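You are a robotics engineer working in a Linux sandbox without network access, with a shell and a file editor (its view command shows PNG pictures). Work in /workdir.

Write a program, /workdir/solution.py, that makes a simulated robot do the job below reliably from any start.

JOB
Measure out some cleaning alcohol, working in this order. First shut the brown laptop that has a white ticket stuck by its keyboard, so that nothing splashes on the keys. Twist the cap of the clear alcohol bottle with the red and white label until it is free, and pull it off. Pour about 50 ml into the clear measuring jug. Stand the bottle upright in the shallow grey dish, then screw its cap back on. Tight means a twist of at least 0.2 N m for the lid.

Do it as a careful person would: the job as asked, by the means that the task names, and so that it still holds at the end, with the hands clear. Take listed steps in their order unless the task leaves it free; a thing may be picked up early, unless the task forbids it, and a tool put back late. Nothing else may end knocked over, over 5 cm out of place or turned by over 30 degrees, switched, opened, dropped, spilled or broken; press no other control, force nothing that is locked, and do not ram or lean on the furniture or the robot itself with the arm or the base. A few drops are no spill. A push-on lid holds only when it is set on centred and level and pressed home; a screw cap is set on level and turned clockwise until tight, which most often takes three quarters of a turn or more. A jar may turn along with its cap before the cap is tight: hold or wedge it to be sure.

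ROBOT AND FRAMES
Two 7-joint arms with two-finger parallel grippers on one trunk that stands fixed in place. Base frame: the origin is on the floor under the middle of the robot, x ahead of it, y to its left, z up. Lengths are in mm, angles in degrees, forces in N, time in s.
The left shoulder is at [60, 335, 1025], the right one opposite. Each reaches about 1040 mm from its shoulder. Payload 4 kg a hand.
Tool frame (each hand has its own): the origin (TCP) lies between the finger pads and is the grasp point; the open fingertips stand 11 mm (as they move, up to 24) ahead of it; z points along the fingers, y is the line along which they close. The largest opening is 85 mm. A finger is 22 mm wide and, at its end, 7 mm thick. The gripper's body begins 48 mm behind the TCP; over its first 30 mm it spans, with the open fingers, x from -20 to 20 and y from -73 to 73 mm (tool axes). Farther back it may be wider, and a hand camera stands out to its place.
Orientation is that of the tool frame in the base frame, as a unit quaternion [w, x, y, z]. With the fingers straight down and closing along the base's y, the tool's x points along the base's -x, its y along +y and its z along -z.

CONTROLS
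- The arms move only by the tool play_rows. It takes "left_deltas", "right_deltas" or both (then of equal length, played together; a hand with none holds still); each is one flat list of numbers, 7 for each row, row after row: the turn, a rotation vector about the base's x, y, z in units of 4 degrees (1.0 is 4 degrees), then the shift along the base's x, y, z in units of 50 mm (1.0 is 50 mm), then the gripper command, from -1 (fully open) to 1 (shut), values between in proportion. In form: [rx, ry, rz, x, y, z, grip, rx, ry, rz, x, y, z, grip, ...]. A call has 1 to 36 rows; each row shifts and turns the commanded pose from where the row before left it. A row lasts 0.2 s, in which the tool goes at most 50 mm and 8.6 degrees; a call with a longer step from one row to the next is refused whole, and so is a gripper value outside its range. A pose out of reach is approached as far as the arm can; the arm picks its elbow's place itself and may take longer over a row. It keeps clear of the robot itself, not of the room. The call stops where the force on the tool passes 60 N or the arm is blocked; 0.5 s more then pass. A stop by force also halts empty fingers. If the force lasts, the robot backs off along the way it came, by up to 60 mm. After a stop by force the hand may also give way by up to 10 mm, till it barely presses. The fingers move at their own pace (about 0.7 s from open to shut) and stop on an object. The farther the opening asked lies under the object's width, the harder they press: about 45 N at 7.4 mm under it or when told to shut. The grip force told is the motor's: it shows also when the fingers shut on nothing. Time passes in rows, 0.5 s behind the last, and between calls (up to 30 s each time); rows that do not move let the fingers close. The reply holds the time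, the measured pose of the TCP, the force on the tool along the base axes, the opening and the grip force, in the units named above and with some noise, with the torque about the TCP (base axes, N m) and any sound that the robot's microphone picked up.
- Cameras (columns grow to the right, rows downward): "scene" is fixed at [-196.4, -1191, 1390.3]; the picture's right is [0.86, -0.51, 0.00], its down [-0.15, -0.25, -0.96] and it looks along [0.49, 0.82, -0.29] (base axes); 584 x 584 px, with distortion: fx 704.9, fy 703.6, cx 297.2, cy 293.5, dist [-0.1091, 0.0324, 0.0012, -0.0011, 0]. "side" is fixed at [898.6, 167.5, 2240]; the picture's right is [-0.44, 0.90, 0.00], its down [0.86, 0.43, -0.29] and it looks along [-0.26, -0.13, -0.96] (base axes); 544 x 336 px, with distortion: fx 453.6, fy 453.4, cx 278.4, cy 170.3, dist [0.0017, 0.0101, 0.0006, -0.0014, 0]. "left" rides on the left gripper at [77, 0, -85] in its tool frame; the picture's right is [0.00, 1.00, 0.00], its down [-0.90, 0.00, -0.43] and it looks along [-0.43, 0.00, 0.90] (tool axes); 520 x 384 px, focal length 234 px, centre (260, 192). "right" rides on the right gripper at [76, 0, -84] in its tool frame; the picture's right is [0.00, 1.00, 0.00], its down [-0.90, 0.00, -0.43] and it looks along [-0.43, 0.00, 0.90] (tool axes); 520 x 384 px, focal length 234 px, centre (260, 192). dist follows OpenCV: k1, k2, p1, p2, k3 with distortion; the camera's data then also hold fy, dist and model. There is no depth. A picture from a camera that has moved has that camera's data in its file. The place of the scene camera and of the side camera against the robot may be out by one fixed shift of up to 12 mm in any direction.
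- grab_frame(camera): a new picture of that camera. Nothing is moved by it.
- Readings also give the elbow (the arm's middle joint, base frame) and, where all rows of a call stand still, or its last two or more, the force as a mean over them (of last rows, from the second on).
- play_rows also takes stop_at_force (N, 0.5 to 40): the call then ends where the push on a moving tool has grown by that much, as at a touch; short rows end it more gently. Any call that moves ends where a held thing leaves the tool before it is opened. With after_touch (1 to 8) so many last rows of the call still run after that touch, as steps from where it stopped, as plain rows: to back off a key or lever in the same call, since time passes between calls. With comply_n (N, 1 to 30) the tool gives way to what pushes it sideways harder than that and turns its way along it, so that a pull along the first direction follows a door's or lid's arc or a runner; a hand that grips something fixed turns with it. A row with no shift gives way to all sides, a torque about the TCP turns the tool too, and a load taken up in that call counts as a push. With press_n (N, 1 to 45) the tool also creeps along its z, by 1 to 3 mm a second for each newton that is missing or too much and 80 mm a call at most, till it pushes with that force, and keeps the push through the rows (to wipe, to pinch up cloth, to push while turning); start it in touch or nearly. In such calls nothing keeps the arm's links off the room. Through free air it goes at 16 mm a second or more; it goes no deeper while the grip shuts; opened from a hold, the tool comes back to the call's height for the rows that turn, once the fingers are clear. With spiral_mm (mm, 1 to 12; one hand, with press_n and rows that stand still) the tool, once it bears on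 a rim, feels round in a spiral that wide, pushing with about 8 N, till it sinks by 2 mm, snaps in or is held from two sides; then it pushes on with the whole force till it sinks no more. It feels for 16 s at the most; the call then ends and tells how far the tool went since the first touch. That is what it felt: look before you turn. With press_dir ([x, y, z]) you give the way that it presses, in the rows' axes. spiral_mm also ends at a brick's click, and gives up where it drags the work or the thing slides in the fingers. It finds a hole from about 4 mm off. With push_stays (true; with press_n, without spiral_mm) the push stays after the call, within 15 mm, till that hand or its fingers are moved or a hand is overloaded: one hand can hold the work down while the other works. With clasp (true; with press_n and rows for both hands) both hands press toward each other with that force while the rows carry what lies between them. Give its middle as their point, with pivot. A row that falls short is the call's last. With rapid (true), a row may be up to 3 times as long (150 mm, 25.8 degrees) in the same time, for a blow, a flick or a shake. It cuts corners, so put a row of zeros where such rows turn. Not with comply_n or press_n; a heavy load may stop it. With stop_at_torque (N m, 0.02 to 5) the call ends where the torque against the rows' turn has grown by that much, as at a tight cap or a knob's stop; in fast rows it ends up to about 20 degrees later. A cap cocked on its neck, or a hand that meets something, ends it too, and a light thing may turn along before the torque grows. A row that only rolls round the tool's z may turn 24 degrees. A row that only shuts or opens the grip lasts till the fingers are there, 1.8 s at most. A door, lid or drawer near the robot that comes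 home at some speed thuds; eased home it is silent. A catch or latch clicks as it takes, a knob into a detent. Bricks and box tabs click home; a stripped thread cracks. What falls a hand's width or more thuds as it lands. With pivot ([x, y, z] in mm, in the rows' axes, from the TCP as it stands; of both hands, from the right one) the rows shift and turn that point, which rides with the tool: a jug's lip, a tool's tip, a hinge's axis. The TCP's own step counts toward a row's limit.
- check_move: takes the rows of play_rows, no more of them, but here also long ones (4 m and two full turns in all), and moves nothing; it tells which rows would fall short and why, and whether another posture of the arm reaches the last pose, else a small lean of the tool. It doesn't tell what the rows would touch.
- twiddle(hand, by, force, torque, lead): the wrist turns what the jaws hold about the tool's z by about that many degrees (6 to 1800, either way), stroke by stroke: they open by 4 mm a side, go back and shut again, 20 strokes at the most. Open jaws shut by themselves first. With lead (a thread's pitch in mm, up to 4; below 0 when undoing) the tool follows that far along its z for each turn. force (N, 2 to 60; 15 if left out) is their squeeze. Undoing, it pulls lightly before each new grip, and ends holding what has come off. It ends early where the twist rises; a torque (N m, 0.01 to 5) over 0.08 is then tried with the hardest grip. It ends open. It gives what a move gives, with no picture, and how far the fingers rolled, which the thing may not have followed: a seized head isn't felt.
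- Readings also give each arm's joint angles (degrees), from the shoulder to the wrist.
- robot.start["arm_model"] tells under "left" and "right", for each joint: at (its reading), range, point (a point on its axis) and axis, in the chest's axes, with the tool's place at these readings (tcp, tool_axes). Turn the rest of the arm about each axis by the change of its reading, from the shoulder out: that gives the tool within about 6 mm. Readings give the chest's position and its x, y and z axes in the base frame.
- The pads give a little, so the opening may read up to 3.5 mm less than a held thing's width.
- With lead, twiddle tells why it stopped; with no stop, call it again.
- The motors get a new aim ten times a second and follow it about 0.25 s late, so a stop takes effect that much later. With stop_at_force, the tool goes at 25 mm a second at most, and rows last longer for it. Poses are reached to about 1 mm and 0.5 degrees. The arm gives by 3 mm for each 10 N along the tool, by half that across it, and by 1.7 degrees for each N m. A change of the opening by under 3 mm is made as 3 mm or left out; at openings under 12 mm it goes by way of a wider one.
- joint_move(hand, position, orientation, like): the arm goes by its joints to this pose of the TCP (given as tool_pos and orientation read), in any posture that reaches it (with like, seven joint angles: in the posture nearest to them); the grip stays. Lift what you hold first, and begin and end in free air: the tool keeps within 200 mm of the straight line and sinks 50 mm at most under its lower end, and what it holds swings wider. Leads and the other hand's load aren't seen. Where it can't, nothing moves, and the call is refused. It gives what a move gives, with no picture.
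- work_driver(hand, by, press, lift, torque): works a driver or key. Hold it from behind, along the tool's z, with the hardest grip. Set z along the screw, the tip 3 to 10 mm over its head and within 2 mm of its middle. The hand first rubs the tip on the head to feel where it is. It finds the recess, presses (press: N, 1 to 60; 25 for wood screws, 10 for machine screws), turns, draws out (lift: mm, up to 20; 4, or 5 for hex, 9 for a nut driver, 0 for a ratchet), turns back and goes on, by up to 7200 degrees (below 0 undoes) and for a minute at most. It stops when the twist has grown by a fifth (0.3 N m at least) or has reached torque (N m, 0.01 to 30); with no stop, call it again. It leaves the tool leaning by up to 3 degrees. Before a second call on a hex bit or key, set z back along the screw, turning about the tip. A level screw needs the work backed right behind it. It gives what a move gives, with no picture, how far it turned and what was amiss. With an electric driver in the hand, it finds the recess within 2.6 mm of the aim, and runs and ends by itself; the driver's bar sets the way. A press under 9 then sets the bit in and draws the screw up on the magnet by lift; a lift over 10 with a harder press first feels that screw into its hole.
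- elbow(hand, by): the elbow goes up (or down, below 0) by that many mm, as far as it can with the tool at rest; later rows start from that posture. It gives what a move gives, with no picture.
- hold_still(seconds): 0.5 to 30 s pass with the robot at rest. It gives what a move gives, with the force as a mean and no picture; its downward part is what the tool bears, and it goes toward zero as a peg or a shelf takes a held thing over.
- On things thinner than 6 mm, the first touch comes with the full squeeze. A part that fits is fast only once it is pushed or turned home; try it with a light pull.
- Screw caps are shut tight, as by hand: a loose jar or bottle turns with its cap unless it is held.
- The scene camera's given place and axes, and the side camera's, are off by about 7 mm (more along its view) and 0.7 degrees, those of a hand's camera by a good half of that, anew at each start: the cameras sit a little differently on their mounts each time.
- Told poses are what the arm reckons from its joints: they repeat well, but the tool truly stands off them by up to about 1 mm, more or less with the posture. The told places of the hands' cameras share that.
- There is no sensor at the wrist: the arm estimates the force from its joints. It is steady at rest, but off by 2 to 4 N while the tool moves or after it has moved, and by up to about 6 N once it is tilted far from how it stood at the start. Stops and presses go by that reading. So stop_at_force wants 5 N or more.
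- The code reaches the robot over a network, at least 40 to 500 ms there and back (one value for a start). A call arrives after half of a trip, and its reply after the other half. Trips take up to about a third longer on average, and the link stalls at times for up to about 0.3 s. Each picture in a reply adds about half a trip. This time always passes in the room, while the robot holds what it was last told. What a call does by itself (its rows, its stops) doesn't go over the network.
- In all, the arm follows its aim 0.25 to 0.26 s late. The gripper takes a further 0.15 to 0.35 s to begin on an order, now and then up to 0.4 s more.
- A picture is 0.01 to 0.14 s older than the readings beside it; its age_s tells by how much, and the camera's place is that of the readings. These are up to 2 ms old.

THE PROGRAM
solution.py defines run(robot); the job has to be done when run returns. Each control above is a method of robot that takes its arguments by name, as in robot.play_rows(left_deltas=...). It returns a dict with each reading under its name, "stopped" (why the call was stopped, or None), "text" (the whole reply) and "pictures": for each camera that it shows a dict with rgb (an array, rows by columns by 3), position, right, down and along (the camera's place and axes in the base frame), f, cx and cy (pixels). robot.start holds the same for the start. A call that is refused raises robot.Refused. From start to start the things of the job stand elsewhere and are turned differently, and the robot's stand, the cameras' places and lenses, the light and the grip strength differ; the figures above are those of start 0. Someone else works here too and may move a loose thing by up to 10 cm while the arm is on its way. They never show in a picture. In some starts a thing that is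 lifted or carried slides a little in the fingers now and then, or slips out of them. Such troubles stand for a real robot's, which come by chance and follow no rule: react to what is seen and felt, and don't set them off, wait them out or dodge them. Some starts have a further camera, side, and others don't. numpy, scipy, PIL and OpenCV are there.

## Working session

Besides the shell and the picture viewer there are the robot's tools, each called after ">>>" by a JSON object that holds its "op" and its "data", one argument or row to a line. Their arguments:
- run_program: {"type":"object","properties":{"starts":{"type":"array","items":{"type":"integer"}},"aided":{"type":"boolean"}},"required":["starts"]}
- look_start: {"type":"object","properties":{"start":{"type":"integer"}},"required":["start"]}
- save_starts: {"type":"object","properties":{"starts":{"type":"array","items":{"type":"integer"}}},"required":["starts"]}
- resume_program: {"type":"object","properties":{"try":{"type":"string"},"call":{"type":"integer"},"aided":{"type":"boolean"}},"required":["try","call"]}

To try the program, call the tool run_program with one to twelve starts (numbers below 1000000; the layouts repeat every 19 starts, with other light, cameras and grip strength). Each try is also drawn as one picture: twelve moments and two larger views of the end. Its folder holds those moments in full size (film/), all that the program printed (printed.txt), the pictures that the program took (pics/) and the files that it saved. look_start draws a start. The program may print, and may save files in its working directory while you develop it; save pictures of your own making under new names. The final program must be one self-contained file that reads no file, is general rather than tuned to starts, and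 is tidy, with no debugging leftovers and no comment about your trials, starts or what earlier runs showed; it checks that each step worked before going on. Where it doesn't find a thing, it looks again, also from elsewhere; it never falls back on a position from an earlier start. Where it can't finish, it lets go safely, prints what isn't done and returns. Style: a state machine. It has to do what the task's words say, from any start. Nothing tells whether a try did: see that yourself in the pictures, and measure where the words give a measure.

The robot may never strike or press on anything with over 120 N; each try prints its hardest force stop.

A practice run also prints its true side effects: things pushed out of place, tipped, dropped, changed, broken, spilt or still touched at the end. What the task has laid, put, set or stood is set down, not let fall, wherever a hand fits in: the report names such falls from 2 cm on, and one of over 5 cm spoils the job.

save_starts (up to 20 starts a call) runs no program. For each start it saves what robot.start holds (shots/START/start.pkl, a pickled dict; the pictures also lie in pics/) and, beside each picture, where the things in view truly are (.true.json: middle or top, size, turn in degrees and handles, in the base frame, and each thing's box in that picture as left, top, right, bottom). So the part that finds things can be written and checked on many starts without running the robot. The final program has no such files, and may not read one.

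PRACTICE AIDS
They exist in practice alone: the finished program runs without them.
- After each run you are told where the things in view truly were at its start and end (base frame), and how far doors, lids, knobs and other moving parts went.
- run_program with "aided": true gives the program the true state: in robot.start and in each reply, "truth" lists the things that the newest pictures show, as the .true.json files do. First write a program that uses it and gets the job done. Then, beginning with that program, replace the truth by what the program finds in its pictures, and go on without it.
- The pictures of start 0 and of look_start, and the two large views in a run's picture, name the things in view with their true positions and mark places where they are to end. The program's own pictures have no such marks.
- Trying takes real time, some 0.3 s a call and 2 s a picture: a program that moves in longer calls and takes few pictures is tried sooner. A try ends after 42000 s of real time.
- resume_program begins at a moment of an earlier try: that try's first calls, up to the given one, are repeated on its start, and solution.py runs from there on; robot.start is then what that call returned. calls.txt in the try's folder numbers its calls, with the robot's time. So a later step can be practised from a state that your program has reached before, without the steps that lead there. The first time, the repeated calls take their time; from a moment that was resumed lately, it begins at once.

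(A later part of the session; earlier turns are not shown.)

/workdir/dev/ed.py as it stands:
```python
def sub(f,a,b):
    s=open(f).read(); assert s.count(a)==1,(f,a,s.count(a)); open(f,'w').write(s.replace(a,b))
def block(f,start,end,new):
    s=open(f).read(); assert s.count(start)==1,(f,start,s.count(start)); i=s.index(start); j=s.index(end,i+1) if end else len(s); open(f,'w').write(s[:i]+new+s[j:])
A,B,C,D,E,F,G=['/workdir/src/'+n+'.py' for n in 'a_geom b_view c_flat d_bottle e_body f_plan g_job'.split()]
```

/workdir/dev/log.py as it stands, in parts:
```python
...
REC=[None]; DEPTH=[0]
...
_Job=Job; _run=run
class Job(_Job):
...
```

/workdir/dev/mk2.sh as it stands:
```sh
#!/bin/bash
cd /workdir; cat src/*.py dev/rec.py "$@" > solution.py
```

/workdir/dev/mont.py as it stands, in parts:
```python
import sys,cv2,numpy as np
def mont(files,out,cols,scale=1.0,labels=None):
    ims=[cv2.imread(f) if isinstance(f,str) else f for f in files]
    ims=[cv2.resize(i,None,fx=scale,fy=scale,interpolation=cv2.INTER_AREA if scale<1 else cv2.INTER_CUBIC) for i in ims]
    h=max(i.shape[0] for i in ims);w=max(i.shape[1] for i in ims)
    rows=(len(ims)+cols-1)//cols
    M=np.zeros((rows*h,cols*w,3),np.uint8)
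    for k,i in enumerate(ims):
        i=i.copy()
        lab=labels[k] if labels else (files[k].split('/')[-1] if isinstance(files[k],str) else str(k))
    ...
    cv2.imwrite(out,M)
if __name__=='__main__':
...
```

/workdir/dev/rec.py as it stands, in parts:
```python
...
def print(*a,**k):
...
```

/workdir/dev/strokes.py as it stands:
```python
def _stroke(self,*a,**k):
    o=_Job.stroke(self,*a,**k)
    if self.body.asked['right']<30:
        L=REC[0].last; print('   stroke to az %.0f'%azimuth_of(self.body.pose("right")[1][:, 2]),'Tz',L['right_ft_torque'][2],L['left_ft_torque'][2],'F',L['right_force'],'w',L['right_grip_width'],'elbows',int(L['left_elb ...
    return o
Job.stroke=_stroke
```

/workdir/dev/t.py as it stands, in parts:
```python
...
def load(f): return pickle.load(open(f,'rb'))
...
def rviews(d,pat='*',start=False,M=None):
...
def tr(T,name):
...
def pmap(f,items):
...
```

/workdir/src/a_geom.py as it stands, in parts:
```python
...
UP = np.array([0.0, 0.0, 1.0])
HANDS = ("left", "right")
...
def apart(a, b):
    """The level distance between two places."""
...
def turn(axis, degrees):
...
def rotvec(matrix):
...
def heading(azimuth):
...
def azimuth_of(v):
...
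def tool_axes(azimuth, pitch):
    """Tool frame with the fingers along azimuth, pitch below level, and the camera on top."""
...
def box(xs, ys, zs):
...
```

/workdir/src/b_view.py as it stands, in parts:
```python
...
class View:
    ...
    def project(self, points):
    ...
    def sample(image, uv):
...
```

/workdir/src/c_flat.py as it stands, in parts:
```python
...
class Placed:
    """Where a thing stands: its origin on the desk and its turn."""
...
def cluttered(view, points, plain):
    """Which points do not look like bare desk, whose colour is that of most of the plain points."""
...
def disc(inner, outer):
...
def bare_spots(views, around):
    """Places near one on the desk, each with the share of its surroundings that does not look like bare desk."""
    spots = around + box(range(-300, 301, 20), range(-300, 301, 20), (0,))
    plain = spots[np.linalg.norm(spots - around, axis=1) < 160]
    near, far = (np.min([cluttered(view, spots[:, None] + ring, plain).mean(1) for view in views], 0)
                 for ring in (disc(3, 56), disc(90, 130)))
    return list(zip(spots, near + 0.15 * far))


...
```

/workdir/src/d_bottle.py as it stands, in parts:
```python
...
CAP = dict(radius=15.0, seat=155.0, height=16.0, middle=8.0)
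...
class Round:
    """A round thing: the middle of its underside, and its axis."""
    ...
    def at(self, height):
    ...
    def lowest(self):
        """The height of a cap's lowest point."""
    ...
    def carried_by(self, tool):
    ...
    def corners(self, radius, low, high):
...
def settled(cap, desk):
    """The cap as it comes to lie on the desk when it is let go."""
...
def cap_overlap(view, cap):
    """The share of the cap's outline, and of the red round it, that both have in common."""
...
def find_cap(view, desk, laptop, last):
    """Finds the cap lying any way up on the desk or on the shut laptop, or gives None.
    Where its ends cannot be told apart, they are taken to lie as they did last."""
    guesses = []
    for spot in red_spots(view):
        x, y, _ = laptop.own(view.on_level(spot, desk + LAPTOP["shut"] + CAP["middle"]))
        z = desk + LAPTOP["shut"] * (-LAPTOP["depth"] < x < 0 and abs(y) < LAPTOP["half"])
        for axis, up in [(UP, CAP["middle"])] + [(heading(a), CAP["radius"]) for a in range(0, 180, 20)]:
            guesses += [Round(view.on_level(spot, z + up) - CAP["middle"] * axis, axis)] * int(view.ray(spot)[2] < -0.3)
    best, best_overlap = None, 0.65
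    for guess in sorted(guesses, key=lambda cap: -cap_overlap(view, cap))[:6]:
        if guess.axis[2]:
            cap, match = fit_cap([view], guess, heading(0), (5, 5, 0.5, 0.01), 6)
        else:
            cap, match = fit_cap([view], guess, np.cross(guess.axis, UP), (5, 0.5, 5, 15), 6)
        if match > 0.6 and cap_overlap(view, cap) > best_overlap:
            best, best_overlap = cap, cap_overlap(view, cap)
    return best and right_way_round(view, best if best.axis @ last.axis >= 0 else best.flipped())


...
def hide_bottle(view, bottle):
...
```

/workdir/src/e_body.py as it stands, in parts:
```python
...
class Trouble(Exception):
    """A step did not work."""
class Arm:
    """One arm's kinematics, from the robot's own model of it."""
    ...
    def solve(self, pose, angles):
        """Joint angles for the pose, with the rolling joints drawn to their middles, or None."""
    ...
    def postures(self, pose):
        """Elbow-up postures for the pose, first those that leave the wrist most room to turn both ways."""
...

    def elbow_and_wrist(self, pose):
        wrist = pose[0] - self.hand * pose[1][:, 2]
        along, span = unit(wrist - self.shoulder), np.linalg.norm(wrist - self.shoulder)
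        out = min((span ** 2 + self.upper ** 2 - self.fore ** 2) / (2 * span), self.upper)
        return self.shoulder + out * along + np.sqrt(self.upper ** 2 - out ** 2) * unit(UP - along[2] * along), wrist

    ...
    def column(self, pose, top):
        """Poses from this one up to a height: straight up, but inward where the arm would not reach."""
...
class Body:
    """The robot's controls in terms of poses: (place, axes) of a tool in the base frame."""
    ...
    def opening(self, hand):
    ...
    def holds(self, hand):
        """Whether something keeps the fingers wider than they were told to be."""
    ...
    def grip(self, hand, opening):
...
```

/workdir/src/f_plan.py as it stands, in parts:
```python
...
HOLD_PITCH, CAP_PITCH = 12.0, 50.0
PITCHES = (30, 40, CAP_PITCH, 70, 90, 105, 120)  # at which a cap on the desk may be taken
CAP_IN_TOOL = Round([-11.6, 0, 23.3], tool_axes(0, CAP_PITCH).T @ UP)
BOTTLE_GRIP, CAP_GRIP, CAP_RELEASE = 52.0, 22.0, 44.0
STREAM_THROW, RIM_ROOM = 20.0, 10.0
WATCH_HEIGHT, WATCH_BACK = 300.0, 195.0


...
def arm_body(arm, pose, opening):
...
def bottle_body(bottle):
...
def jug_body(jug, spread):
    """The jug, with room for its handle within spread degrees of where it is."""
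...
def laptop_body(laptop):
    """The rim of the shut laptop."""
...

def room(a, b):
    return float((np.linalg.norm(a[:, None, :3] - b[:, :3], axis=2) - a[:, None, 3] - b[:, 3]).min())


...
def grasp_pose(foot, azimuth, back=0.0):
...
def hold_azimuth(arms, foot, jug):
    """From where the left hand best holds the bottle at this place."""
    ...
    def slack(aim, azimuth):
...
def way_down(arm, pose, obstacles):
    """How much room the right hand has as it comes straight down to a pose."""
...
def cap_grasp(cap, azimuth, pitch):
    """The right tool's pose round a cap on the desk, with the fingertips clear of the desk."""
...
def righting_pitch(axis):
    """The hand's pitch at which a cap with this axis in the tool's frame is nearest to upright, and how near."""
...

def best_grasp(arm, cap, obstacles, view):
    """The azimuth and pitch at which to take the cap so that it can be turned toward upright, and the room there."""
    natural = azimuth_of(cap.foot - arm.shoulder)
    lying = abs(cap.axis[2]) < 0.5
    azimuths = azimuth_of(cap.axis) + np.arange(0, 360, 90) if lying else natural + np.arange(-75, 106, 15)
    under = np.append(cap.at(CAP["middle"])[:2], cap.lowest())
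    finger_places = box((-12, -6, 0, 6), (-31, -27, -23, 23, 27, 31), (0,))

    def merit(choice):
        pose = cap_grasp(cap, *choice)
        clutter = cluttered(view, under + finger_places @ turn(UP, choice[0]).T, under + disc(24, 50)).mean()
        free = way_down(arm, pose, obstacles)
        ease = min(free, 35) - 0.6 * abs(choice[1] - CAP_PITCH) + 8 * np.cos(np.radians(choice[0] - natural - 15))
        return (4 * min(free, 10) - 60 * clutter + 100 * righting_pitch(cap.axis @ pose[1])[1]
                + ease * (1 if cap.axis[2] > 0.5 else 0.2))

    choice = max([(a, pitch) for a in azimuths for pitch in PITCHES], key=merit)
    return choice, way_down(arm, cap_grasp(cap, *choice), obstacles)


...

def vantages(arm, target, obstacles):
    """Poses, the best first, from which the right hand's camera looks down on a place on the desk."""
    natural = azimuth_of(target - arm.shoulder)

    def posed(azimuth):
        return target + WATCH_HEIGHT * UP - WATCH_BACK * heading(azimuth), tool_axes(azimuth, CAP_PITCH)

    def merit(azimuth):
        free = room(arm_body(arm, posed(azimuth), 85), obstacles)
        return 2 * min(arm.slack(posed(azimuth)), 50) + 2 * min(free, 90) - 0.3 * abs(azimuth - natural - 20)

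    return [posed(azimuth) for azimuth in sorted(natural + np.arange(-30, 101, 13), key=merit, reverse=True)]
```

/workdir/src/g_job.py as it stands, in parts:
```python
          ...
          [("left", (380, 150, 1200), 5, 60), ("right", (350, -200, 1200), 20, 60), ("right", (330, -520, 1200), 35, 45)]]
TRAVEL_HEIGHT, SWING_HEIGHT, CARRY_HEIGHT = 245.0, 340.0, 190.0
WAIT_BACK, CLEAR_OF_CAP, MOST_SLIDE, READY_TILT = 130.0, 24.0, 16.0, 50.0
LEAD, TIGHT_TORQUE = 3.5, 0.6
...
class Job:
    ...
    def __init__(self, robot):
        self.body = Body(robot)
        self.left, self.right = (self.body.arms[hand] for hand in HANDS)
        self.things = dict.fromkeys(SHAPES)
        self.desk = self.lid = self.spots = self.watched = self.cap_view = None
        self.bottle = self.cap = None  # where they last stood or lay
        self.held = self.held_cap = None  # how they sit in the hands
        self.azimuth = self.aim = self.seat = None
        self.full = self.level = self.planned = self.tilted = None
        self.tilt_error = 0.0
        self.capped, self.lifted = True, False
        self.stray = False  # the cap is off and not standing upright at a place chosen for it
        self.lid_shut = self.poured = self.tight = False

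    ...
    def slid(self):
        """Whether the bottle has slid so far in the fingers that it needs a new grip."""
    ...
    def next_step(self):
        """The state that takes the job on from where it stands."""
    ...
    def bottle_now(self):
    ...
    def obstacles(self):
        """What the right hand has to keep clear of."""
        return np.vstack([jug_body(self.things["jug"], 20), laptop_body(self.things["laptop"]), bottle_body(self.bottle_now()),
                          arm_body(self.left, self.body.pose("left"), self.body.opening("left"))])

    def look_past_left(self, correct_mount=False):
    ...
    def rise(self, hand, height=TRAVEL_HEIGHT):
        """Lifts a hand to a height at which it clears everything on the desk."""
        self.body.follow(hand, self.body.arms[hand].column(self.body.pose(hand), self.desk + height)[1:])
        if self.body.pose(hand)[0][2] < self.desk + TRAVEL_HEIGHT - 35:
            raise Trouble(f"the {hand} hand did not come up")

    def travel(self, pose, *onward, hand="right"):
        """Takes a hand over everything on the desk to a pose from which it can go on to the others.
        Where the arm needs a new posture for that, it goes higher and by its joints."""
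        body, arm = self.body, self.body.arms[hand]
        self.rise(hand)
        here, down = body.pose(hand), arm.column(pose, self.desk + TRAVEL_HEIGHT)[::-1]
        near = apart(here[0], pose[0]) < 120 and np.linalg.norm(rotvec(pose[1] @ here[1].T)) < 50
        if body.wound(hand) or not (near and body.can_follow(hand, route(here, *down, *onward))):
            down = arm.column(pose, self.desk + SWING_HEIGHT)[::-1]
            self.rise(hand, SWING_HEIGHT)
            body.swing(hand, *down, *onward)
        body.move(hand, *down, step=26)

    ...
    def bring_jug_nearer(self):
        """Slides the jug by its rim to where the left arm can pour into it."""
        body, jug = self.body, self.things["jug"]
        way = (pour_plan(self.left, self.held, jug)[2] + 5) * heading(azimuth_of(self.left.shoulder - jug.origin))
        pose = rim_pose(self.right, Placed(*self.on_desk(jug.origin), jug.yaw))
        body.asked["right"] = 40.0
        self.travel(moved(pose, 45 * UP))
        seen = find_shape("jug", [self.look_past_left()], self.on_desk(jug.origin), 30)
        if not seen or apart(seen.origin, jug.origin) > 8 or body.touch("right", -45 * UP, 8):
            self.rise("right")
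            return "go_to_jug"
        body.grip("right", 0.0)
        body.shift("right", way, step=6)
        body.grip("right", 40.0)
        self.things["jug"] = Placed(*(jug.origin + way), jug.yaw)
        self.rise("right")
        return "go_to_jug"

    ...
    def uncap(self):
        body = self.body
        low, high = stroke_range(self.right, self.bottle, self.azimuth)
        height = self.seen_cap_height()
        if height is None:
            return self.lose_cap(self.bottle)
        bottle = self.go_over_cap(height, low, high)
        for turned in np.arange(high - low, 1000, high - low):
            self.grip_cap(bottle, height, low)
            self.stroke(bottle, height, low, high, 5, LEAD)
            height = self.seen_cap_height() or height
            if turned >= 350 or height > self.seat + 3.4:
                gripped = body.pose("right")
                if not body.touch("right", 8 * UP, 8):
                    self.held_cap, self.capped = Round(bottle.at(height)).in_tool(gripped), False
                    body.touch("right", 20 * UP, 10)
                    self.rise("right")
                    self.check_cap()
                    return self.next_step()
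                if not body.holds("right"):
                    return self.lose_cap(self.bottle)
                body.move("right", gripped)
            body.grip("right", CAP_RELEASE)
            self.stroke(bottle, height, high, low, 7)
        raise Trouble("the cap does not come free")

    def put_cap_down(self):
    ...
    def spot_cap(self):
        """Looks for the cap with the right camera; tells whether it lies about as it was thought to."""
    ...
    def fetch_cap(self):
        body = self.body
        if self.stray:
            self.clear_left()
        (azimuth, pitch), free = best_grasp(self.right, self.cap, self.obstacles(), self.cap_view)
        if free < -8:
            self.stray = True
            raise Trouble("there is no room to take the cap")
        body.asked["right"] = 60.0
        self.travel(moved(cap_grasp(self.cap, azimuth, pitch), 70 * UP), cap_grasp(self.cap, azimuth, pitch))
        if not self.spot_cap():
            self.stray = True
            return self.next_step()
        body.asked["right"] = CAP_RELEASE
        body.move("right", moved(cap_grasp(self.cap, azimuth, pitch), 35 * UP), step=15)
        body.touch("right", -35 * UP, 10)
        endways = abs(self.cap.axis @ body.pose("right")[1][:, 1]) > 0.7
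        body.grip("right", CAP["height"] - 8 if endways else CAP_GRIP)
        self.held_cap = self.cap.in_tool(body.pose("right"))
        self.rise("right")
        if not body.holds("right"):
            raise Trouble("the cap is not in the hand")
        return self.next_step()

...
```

```bash
cd /workdir; cat > /tmp/t1.py <<'E'
exec(open('/workdir/dev/t.py').read())
def job(d):
    out=[]
    V=rviews(d,'*fetch_cap_right')+rviews(d,'*search_cap_right')+rviews(d,'*put_cap_down_right')
    if '180' in d: V=V[::2][:14]
    else: V=[v for v in V]
    V+=rviews(d,'*survey_right')+rviews(d,'*go_to_jug_right')+rviews(d,'*go_to_dish_right')
    for v in V:
        T=v.truth
        if 'lid' not in T: continue
        hinge=T['ticketed laptop lid']['pivot']; lap=Placed(hinge[0],hinge[1],760,1.15)
        hide_bottle(v,Round(np.array(T['alcohol bottle']['centre'])-84*UP))
        t=time.time(); c=find_cap(v,760,lap,Round((0,0,0)))
        L=T['lid']
        if c is not None:
            ring=c.at(8)+np.vstack([r*heading(np.arange(0,360,15)) for r in (22,26)])
            light=v.sample(v.rgb.mean(2),v.project(ring)); red=v.sample(v.rgb[...,0],v.project(c.corners(10,3,13))); 
            out.append((d[-3:],v.name,L.get('tilt'),np.round(c.at(8)-L['centre']),c.axis.round(1),'ov %.2f'%cap_overlap(v,c),'dist %.0f'%np.linalg.norm(v.eye-c.foot),'bright %.2f'%np.mean(light>0.9*np.median(red))))
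    return out
for o in pmap(job,sorted(glob.glob('/workdir/runs/023_*'))):
    for x in o: print(*x)
E
python3 /tmp/t1.py
```

```text
176 019_fetch_cap_right 180 [-1. -1. -0.] [ 0. -0. -1.] ov 0.95 dist 195 bright 0.15
176 021_fetch_cap_right 90 [-0. -2. -0.] [0.3 0.9 0. ] ov 0.97 dist 197 bright 0.00
176 040_fetch_cap_right 0 [-0. -2.  0.] [0. 0. 1.] ov 0.94 dist 212 bright 0.00
176 018_search_cap_right 180 [-0. -0.  0.] [ 0. -0. -1.] ov 0.96 dist 457 bright 0.00
176 020_put_cap_down_right 90 [-0. -2. -1.] [-0.3 -1.  -0. ] ov 0.91 dist 166 bright 0.85
176 022_put_cap_down_right 0 [ 1. -3. -1.] [-0.  0.  1.] ov 0.95 dist 184 bright 0.00
176 028_go_to_jug_right 0 [-1. -0. -0.] [-0.  0.  1.] ov 0.95 dist 481 bright 0.00
180 017_search_cap_right 39 [ 394. -330.  -35.] [0.1 1.  0. ] ov 0.66 dist 706 bright 0.31
180 025_search_cap_right 39 [ 381. -316.  -35.] [-0.1  1.   0. ] ov 0.75 dist 558 bright 0.25
180 033_search_cap_right 39 [ 380. -316.  -35.] [-0.1  1.   0. ] ov 0.76 dist 556 bright 0.27
180 003_survey_right 0 [ 230. -281. -148.] [0.2 1.  0. ] ov 0.71 dist 702 bright 0.27
182 019_fetch_cap_right 180 [ 1. -0. -0.] [ 0. -0. -1.] ov 0.95 dist 197 bright 0.35
182 021_fetch_cap_right 180 [ 1. -0. -0.] [ 0. -0. -1.] ov 0.96 dist 196 bright 0.40
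182 023_fetch_cap_right 180 [ 1. -1.  0.] [ 0. -0. -1.] ov 0.94 dist 196 bright 0.00
182 025_fetch_cap_right 90 [ 1. -1.  0.] [ 1.  -0.2  0. ] ov 0.95 dist 200 bright 0.00
182 044_fetch_cap_right 0 [ 0. -1.  0.] [-0.  0.  1.] ov 0.91 dist 216 bright 0.00
182 018_search_cap_right 180 [ 3. -0.  0.] [-0. -0. -1.] ov 0.94 dist 461 bright 0.00
182 020_search_cap_right 180 [ 3. -0.  0.] [-0. -0. -1.] ov 0.93 dist 447 bright 0.00
182 022_search_cap_right 180 [ 4. -0.  0.] [ 0. -0. -1.] ov 0.94 dist 447 bright 0.00
182 024_put_cap_down_right 90 [-0.  0. -0.] [-1.   0.2 -0. ] ov 0.94 dist 171 bright 0.88
182 026_put_cap_down_right 0 [-1.  0. -0.] [-0.  0.  1.] ov 0.96 dist 187 bright 0.00
182 003_survey_right 0 [ 332. -370. -148.] [0. 1. 0.] ov 0.68 dist 710 bright 0.31
182 032_go_to_jug_right 0 [ 0. -1.  0.] [-0.  0.  1.] ov 0.96 dist 524 bright 0.00
186 019_fetch_cap_right 0 [ 1. -2.  0.] [0. 0. 1.] ov 0.93 dist 211 bright 0.00
186 038_fetch_cap_right 0 [-0. -2.  0.] [-0.  0.  1.] ov 0.92 dist 212 bright 0.00
186 018_search_cap_right 0 [ 2. -2.  0.] [0. 0. 1.] ov 0.94 dist 455 bright 0.00
186 020_put_cap_down_right 0 [-0. -2.  0.] [-0.  0.  1.] ov 0.94 dist 211 bright 0.00
186 026_go_to_jug_right 0 [ 1. -1.  0.] [0. 0. 1.] ov 0.94 dist 425 bright 0.00
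```

```bash
cd /workdir; python3 - <<'E'
exec(open('/workdir/dev/ed.py').read())
sub(D,"best, best_overlap = None, 0.65","best, best_overlap = None, 0.8")
sub(C,"box(range(-300, 301, 20), range(-300, 301, 20), (0,))","box(range(-300, 301, 20), range(-440, 301, 20), (0,))")
sub(E,'''    def elbow_and_wrist(self, pose):''','''    def gets_down(self, pose, top):
        """Whether the arm comes down to the pose from a height, with no rolling joint near its end."""
        ends = [(q, self.solve(pose, q)) for q in self.postures(self.column(pose, top)[-1])]
        return any(low is not None and np.abs([high[::2], low[::2]]).max() < 150 for high, low in ends)

    def elbow_and_wrist(self, pose):''')
sub(F,"WATCH_HEIGHT, WATCH_BACK = 300.0, 195.0","WATCH_HEIGHT, WATCH_BACK = 300.0, 195.0\nTRAVEL_HEIGHT, SWING_HEIGHT, CARRY_HEIGHT = 245.0, 340.0, 190.0")
sub(G,"TRAVEL_HEIGHT, SWING_HEIGHT, CARRY_HEIGHT = 245.0, 340.0, 190.0\n","")
sub(F,"def room(a, b):",'''def beyond_desk(spots):
    """Room for whatever stands at the right end of the desk, past the last bare place."""
    bare = np.array([spot for spot, clutter in spots if clutter < 0.15])
    (front, end, top), back = bare.min(0), bare[:, 0].max()
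    middles = box(np.arange(front, back + 60, 40), end - np.array([125, 180, 235]), (top + 65,))
    return np.column_stack([middles, np.full(len(middles), 60)])


def room(a, b):''')
block(F,"def best_grasp","def vantages",'''def first_in_reach(arm, choices, merit, posed):
    """The choice of most merit among those to whose pose the arm gets down."""
    for choice in sorted(choices, key=merit, reverse=True)[:60]:
        pose = posed(*choice)
        if arm.gets_down(pose, pose[0][2] + SWING_HEIGHT - 20):
            return choice
    raise Trouble("the right arm does not reach there")


def best_grasp(arm, cap, obstacles, view, blocked):
    """The azimuth and pitch at which to take the cap so that it can be turned toward upright.
    It keeps away from azimuths that were found blocked."""
    natural = azimuth_of(cap.foot - arm.shoulder)
    lying = abs(cap.axis[2]) < 0.5
    azimuths = azimuth_of(cap.axis) + np.arange(0, 360, 90) if lying else natural + np.arange(-75, 106, 15)
    under = np.append(cap.at(CAP["middle"])[:2], cap.lowest())
    finger_places = box((-12, -6, 0, 6), (-31, -27, -23, 23, 27, 31), (0,))

    def merit(choice):
        pose = cap_grasp(cap, *choice)
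        clutter = cluttered(view, under + finger_places @ turn(UP, choice[0]).T, under + disc(24, 50)).mean()
        clutter += sum(heading(choice[0]) @ heading(azimuth) > 0.85 for azimuth in blocked)
        free = way_down(arm, pose, obstacles)
        ease = min(free, 35) - 0.6 * abs(choice[1] - CAP_PITCH) + 8 * np.cos(np.radians(choice[0] - natural - 15))
        return (4 * min(free, 10) - 60 * clutter + 100 * righting_pitch(cap.axis @ pose[1])[1]
                + ease * (1 if cap.axis[2] > 0.5 else 0.2))

    choice = first_in_reach(arm, [(a, pitch) for a in azimuths for pitch in PITCHES], merit,
                            lambda *choice: cap_grasp(cap, *choice))
    if way_down(arm, cap_grasp(cap, *choice), obstacles) < -8:
        raise Trouble("there is no room to take the cap")
    return choice


def rest_pose(arm, held, spots, between_places, obstacles):
    """The right tool's pose that lays the cap, as nearly upright as it can, on a bare place
    with room round it for the next grasp."""
    pitch, up = righting_pitch(held.axis)
    asides = range(-45, 76, 20) if pitch <= 90 else (105, 125, 145, 215, 235, 255)

    def posed(spot, _, aside, pitch=pitch):
        axes = tool_axes(azimuth_of(spot - arm.shoulder) + aside, pitch)
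        cap = held.carried_by((np.zeros(3), axes))
        return spot - cap.at(CAP["middle"]) * [1, 1, 0] - cap.lowest() * UP, axes

    def merit(choice):
        spot, clutter, aside = choice
        free = min(way_down(arm, posed(*choice, p), obstacles) for p in {pitch, CAP_PITCH if up > 0.7 else 90})
        detour = sum(apart(spot, place) for place in (*between_places, arm.shoulder))
        return 3 * min(free, 32) - 500 * clutter - 0.05 * abs(aside - 15) - 0.04 * detour

    roomy = [(spot, clutter) for spot, clutter in spots if room(np.array([[*(spot + 60 * UP), 30]]), obstacles) > 20
             and arm.slack(posed(spot, clutter, asides[3])) > -30]
    choices = [(*s, aside) for s in sorted(roomy, key=lambda s: s[1])[:150] for aside in asides]
    return posed(*first_in_reach(arm, choices, merit, posed))


''')
sub(G,'''        return np.vstack([jug_body(self.things["jug"], 20), laptop_body(self.things["laptop"]), bottle_body(self.bottle_now()),
                          arm_body(self.left, self.body.pose("left"), self.body.opening("left"))])
''','''        left = arm_body(self.left, self.body.pose("left"), self.body.opening("left"))
        return np.vstack([jug_body(self.things["jug"], 20), laptop_body(self.things["laptop"]),
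                          bottle_body(self.bottle_now()), beyond_desk(self.spots), left])
''')
sub(G,'''        near = apart(here[0], pose[0]) < 120 and np.linalg.norm(rotvec(pose[1] @ here[1].T)) < 50
''','''        way, angle = (600, 75) if self.held_cap else (120, 50)
        near = apart(here[0], pose[0]) < way and np.linalg.norm(rotvec(pose[1] @ here[1].T)) < angle
''')
sub(G,'''        (azimuth, pitch), free = best_grasp(self.right, self.cap, self.obstacles(), self.cap_view)
        if free < -8:
            self.stray = True
            raise Trouble("there is no room to take the cap")
        body.asked["right"] = 60.0
''','''        self.stray, stray = True, self.stray
        azimuth, pitch = best_grasp(self.right, self.cap, self.obstacles(), self.cap_view, self.blocked)
        body.asked["right"] = 60.0
''')
sub(G,'''        if not self.spot_cap():
            self.stray = True
            return self.next_step()
        body.asked["right"] = CAP_RELEASE
''','''        if not self.spot_cap():
            return self.next_step()
        self.blocked.append(azimuth)
        body.asked["right"] = CAP_RELEASE
''')
sub(G,'''        self.rise("right")
        if not body.holds("right"):
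            raise Trouble("the cap is not in the hand")
        return self.next_step()

    def check_cap_from_left''','''        if not body.holds("right"):
            raise Trouble("the cap is not in the hand")
        self.stray, self.blocked = stray, []
        self.rise("right")
        return self.next_step()

    def check_cap_from_left''')
sub(G,'''        self.tilt_error = 0.0
''','''        self.tilt_error, self.blocked = 0.0, []
''')
E
cat > /tmp/t2.py <<'E'
exec(open('/workdir/dev/t.py').read())
def job(d):
    st=load(d+'/start.pkl'); chest=np.array(st['chest position']); arms={h:Arm(st['arm_model'][h],chest) for h in HANDS}
    V=rviews(d,'*survey*'); T=V[-1].truth
    dish=Placed(*tr(T,'dish')[0],760,90); jug=Placed(*tr(T,'jug')[0],760,tr(T,'jug')[1]); lap=Placed(*tr(T,'lap')[0],760,1.15)
    b=Round([*T['alcohol bottle']['centre'][:2],760])
    for v in V: hide_bottle(v,b)
    t=time.time(); spots=bare_spots(V,dish.origin); t1=time.time()-t
    az=hold_azimuth(arms,b.foot,jug)
    coming=[arm_body(arms['left'],grasp_pose(f,hold_azimuth(arms,f,jug),back),85) for f in (b.foot,dish.origin) for back in (0,130)]
    bd=beyond_desk(spots)
    base=np.vstack([jug_body(jug,20),laptop_body(lap),bottle_body(b),bd])
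    obs=np.vstack([base,bottle_body(Round(dish.origin)),*coming])
    res=[]
    for held in (CAP_IN_TOOL,Round(CAP_IN_TOOL.foot,tool_axes(0,30).T@-UP),Round(CAP_IN_TOOL.foot,tool_axes(0,120).T@-UP)):
        o=obs if held is CAP_IN_TOOL else base
        t=time.time(); p=rest_pose(arms['right'],held,spots,(b.foot,dish.origin),o); 
        cap=settled(held.carried_by(p),760)
        cl=min(spots,key=lambda s:apart(s[0],cap.at(8)))[1]
        t2=time.time()-t; t=time.time()
        g=best_grasp(arms['right'],cap,o,V[-1],[]); gp=cap_grasp(cap,*g)
        res.append('%s ax%s cl %.2f free %.0f q%s (%.1fs) -> az %.0f p %d room %.0f up %.2f q%s (%.1fs)'%((cap.at(8)-dish.origin)[:2].round(),cap.axis.round(1),cl,way_down(arms['right'],p,o),[q[4:].round().tolist() for q in arms['right'].postures(p)][:1],t2,*g,way_down(arms['right'],gp,o),righting_pitch(cap.axis@gp[1])[1],[q[4:].round().tolist() for q in arms['right'].postures(gp)][:1],time.time()-t))
    return d[-3:],t1,res,(bd[:,:3].min(0)-dish.origin,bd[:,:3].max(0)-dish.origin)
R=pmap(job,sorted(glob.glob('/workdir/runs/02[23]_*')))
for r in R: print(r[0],'%.1f'%r[1],*r[3]); print('   '+'\n   '.join(r[2]))
E
python3 /tmp/t2.py
```

```text
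158 0.4 [-280. -575.   65.] [ 280. -465.   65.]
   [-180. -120.] ax[0. 0. 1.] cl 0.00 free 37 q[[30.0, -24.0, -7.0]] (1.4s) -> az 29 p 50 room 37 up 1.00 q[[30.0, -23.0, -8.0]] (0.3s)
   [-180. -120.] ax[ 0.9 -0.4 -0. ] cl 0.00 free 37 q[[70.0, 23.0, 67.0]] (2.1s) -> az -21 p 90 room 15 up 0.87 q[[-4.0, 54.0, -32.0]] (0.1s)
   [-180. -100.] ax[ 0.9  0.5 -0. ] cl 0.01 free 46 q[[27.0, -65.0, 4.0]] (2.4s) -> az 31 p 90 room 46 up 0.87 q[[2.0, 55.0, 14.0]] (0.1s)
159 0.3 [-280. -575.   65.] [ 320. -465.   65.]
   [-180. -220.] ax[0. 0. 1.] cl 0.00 free 40 q[[29.0, -26.0, -6.0]] (1.4s) -> az 14 p 50 room 41 up 1.00 q[[29.0, -26.0, -6.0]] (0.2s)
   [-180. -220.] ax[ 0.8  0.6 -0. ] cl 0.00 free 66 q[[-74.0, 22.0, -61.0]] (2.1s) -> az 34 p 90 room 46 up 0.87 q[[4.0, 51.0, 32.0]] (0.2s)
   [-180. -220.] ax[ 0.8  0.6 -0. ] cl 0.00 free 58 q[[64.0, -58.0, -3.0]] (2.4s) -> az 34 p 90 room 46 up 0.87 q[[4.0, 51.0, 32.0]] (0.2s)
161 0.4 [-280. -575.   65.] [ 280. -465.   65.]
   [-240.   20.] ax[0. 0. 1.] cl 0.05 free 31 q[[-42.0, -37.0, -0.0]] (1.4s) -> az -14 p 50 room 33 up 1.00 q[[-50.0, -33.0, 1.0]] (0.3s)
   [-180.   40.] ax[ 0.5 -0.9 -0. ] cl 0.02 free 57 q[[41.0, 50.0, 55.0]] (2.1s) -> az -59 p 70 room 17 up 0.64 q[[12.0, 41.0, -94.0]] (0.1s)
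   [-220.   60.] ax[ 0.6  0.8 -0. ] cl 0.02 free 33 q[[64.0, -62.0, 7.0]] (2.4s) -> az 55 p 105 room 45 up 0.97 q[[9.0, 65.0, 25.0]] (0.1s)
165 0.3 [-280. -575.   65.] [ 320. -465.   65.]
   [-200. -260.] ax[0. 0. 1.] cl 0.01 free 31 q[[-14.0, 25.0, 90.0]] (1.4s) -> az 50 p 50 room 31 up 1.00 q[[-21.0, 32.0, 99.0]] (0.3s)
   [-260. -260.] ax[ 0.9  0.4 -0. ] cl 0.05 free 59 q[[-80.0, 22.0, -54.0]] (2.1s) -> az 24 p 70 room 25 up 0.64 q[[-3.0, 20.0, 46.0]] (0.1s)
   [-220. -300.] ax[ 0.9 -0.3 -0. ] cl 0.05 free 28 q[[-9.0, -69.0, -2.0]] (2.4s) -> az -19 p 90 room 31 up 0.87 q[[-1.0, 55.0, -4.0]] (0.1s)
166 0.3 [-280. -575.   65.] [ 280. -465.   65.]
   [-120.  -60.] ax[0. 0. 1.] cl 0.05 free 35 q[[-42.0, -36.0, 0.0]] (1.4s) -> az -24 p 50 room 30 up 1.00 q[[-50.0, -32.0, 1.0]] (0.2s)
   [-120. -100.] ax[ 0.3 -1.  -0. ] cl 0.04 free 34 q[[43.0, 44.0, 48.0]] (2.1s) -> az -74 p 105 room 11 up 0.97 q[[-21.0, 50.0, -50.0]] (0.1s)
   [  20. -180.] ax[ 0.9 -0.5 -0. ] cl 0.04 free 35 q[[-46.0, -56.0, 3.0]] (2.4s) -> az -32 p 90 room 48 up 0.87 q[[-2.0, 60.0, -23.0]] (0.1s)
167 0.3 [-280. -555.   65.] [ 280. -445.   65.]
   [  80. -180.] ax[0. 0. 1.] cl 0.09 free 40 q[[-12.0, 7.0, -30.0]] (1.4s) -> az -36 p 50 room 41 up 1.00 q[[-2.0, 12.0, -46.0]] (0.3s)
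   [-200.   60.] ax[ 0.6 -0.8 -0. ] cl 0.02 free 55 q[[43.0, 45.0, 48.0]] (2.1s) -> az -54 p 70 room 22 up 0.64 q[[12.0, 34.0, -96.0]] (0.1s)
   [-180.  100.] ax[ 0.9 -0.3 -0. ] cl 0.03 free 43 q[[-81.0, -61.0, 4.0]] (2.3s) -> az -20 p 105 room 34 up 0.97 q[[-12.0, 63.0, -32.0]] (0.1s)
168 0.3 [-280. -575.   65.] [ 320. -465.   65.]
   [-200.   60.] ax[0. 0. 1.] cl 0.01 free 77 q[[28.0, -29.0, -5.0]] (1.4s) -> az 51 p 50 room 77 up 1.00 q[[28.0, -28.0, -5.0]] (0.2s)
   [-200.   60.] ax[ 0.9 -0.3 -0. ] cl 0.01 free 45 q[[52.0, 35.0, 62.0]] (2.1s) -> az -19 p 105 room 66 up 0.97 q[[-14.0, 66.0, -40.0]] (0.1s)
   [-200.   60.] ax[ 1.   0.2 -0. ] cl 0.01 free 42 q[[-45.0, -64.0, -7.0]] (2.4s) -> az 11 p 90 room 66 up 0.87 q[[-3.0, 49.0, -22.0]] (0.2s)
172 0.3 [-280. -575.   65.] [ 280. -465.   65.]
   [ -80. -280.] ax[0. 0. 1.] cl 0.04 free 34 q[[-7.0, 18.0, 60.0]] (1.4s) -> az 32 p 50 room 40 up 1.00 q[[-22.0, 31.0, 81.0]] (0.3s)
   [-220.  120.] ax[ 0.6 -0.8 -0. ] cl 0.06 free 43 q[[37.0, 58.0, 65.0]] (2.1s) -> az -53 p 70 room 15 up 0.64 q[[13.0, 52.0, -92.0]] (0.1s)
   [-260.  140.] ax[ 0.8  0.6 -0. ] cl 0.07 free 50 q[[28.0, -65.0, 4.0]] (2.4s) -> az 40 p 90 room 42 up 0.87 q[[2.0, 55.0, 14.0]] (0.1s)
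176 0.4 [-280. -575.   65.] [ 280. -465.   65.]
   [-200.  -60.] ax[0. 0. 1.] cl 0.01 free 46 q[[-9.0, -28.0, 1.0]] (1.4s) -> az 16 p 50 room 41 up 1.00 q[[0.0, -28.0, 0.0]] (0.2s)
   [-200.  -60.] ax[ 0.8 -0.6 -0. ] cl 0.01 free 52 q[[50.0, 36.0, 65.0]] (2.1s) -> az -39 p 70 room 22 up 0.64 q[[11.0, 33.0, -73.0]] (0.1s)
   [-200.  -40.] ax[ 1.  -0.1 -0. ] cl 0.02 free 62 q[[-45.0, -62.0, -4.0]] (2.3s) -> az -8 p 90 room 33 up 0.87 q[[-3.0, 52.0, -23.0]] (0.2s)
180 0.3 [-280. -575.   65.] [ 280. -465.   65.]
   [-260.    0.] ax[0. 0. 1.] cl 0.05 free 35 q[[55.0, -31.0, 4.0]] (1.4s) -> az -31 p 50 room 43 up 1.00 q[[-81.0, -37.0, 13.0]] (0.3s)
   [-200.   20.] ax[ 0.5 -0.9 -0. ] cl 0.02 free 70 q[[43.0, 48.0, 52.0]] (2.1s) -> az -60 p 90 room 12 up 0.87 q[[-7.0, 44.0, -68.0]] (0.1s)
   [-220.   60.] ax[ 0.6  0.8 -0. ] cl 0.02 free 33 q[[64.0, -62.0, 7.0]] (2.3s) -> az 55 p 105 room 45 up 0.97 q[[9.0, 65.0, 25.0]] (0.1s)
182 0.3 [-260. -575.   65.] [ 300. -465.   65.]
   [ -60. -280.] ax[0. 0. 1.] cl 0.03 free 36 q[[19.0, 5.0, 40.0]] (1.4s) -> az 33 p 50 room 33 up 1.00 q[[29.0, 0.0, 22.0]] (0.2s)
   [-260.  -40.] ax[ 0.7 -0.7 -0. ] cl 0.08 free 36 q[[42.0, 48.0, 52.0]] (2.0s) -> az -43 p 70 room 30 up 0.64 q[[12.0, 39.0, -95.0]] (0.1s)
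   [-120.  -60.] ax[ 0.9 -0.4 -0. ] cl 0.04 free 19 q[[-83.0, -58.0, 23.0]] (2.3s) -> az -21 p 90 room 35 up 0.87 q[[-5.0, 61.0, -41.0]] (0.1s)
186 0.3 [-280. -575.   65.] [ 320. -465.   65.]
   [-240. -300.] ax[0. 0. 1.] cl 0.09 free 31 q[[55.0, -31.0, 4.0]] (1.4s) -> az 20 p 50 room 28 up 1.00 q[[82.0, -37.0, -13.0]] (0.3s)
   [-200.   60.] ax[ 0.6 -0.8 -0. ] cl 0.03 free 55 q[[43.0, 45.0, 48.0]] (2.1s) -> az -54 p 70 room 22 up 0.64 q[[12.0, 34.0, -96.0]] (0.1s)
   [-180.  100.] ax[ 0.9 -0.3 -0. ] cl 0.03 free 43 q[[-81.0, -61.0, 4.0]] (2.3s) -> az -20 p 105 room 34 up 0.97 q[[-12.0, 63.0, -32.0]] (0.1s)
```

```bash
cd /workdir; python3 - <<'E'
exec(open('/workdir/dev/ed.py').read())
sub(F,'''        free = min(way_down(arm, posed(*choice, p), obstacles) for p in {pitch, CAP_PITCH if up > 0.7 else 90})
''','''        uses = {(aside, pitch), (aside, CAP_PITCH)} if up > 0.7 else {(aside, pitch), (aside, 90), (aside + 180, 90)}
        free = min(way_down(arm, posed(spot, clutter, *use), obstacles) for use in uses)
''')
sub(G,'''            raise Trouble(f"the {hand} hand did not come up")
''','''            raise Trouble(f"the {hand} hand did not come up")
        if self.held_cap and not self.body.holds("right"):
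            raise Trouble("the cap is not in the hand")
''')
E
python3 /tmp/t2.py | grep -o 'p [0-9]* room [-0-9]* up [0-9.]*' | sort | uniq -c | sort -k3,3n | tr '\n' ';'
cat > dev/drop.py <<'E'
_move=Body.move; DROPPED=[]; SLID=[]
def _seed(body): return int(abs(body.robot.start['left_tool_pos'][0]*10))
def _drop_move(self,hand,*st,**k):
    if REC[0].tag=='put_cap_down' and not DROPPED and len(st)>5 and _seed(self)%2==0:
        rng=np.random.default_rng(_seed(self))
        DROPPED.append(1); n=len(st)-2
        _move(self,hand,*st[:n],**k); p,a=self.pose(hand); t=rng.uniform(45,60)
        _move(self,hand,(p,turn(a[:,1],-t)@a)); print('   TEST DROP from',p,'tilt',t,'pitch',np.degrees(np.arcsin(-self.pose(hand)[1][2,2])))
        self.grip(hand,45.0); self.grip(hand,CAP_GRIP)
        raise Trouble('test drop')
    _move(self,hand,*st,**k)
Body.move=_drop_move
def _slid(self):
    if _seed(self.body)%2==1 and not SLID and REC[0].tag==('measure' if _seed(self.body)%4==1 else 'go_to_jug'):
        SLID.append(1); print('   TEST REGRIP'); return True
    return _Job.slid(self)
Job.slid=_slid
E
dev/mk2.sh dev/log.py dev/strokes.py dev/drop.py; python3 -c "import solution"
```

```text
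      1 p 40 room 21 up 0.98;      1 p 50 room 28 up 1.00;      1 p 50 room 30 up 1.00;      1 p 50 room 31 up 1.00;      1 p 50 room 37 up 1.00;      1 p 50 room 40 up 1.00;      1 p 50 room 43 up 1.00;      1 p 50 room 77 up 1.00;      2 p 50 room 33 up 1.00;      3 p 50 room 41 up 1.00;      1 p 90 room 27 up 0.87;      1 p 90 room 30 up 0.87;      1 p 90 room 33 up 0.87;      1 p 90 room 35 up 0.87;      1 p 90 room 42 up 0.87;      1 p 90 room 48 up 0.87;      1 p 90 room 52 up 0.87;      1 p 90 room 66 up 0.87;      2 p 90 room 37 up 0.87;      6 p 90 room 46 up 0.87;      1 p 105 room 33 up 0.97;      1 p 105 room 66 up 0.97;      2 p 105 room 45 up 0.97;      3 p 105 room 34 up 0.97;
```

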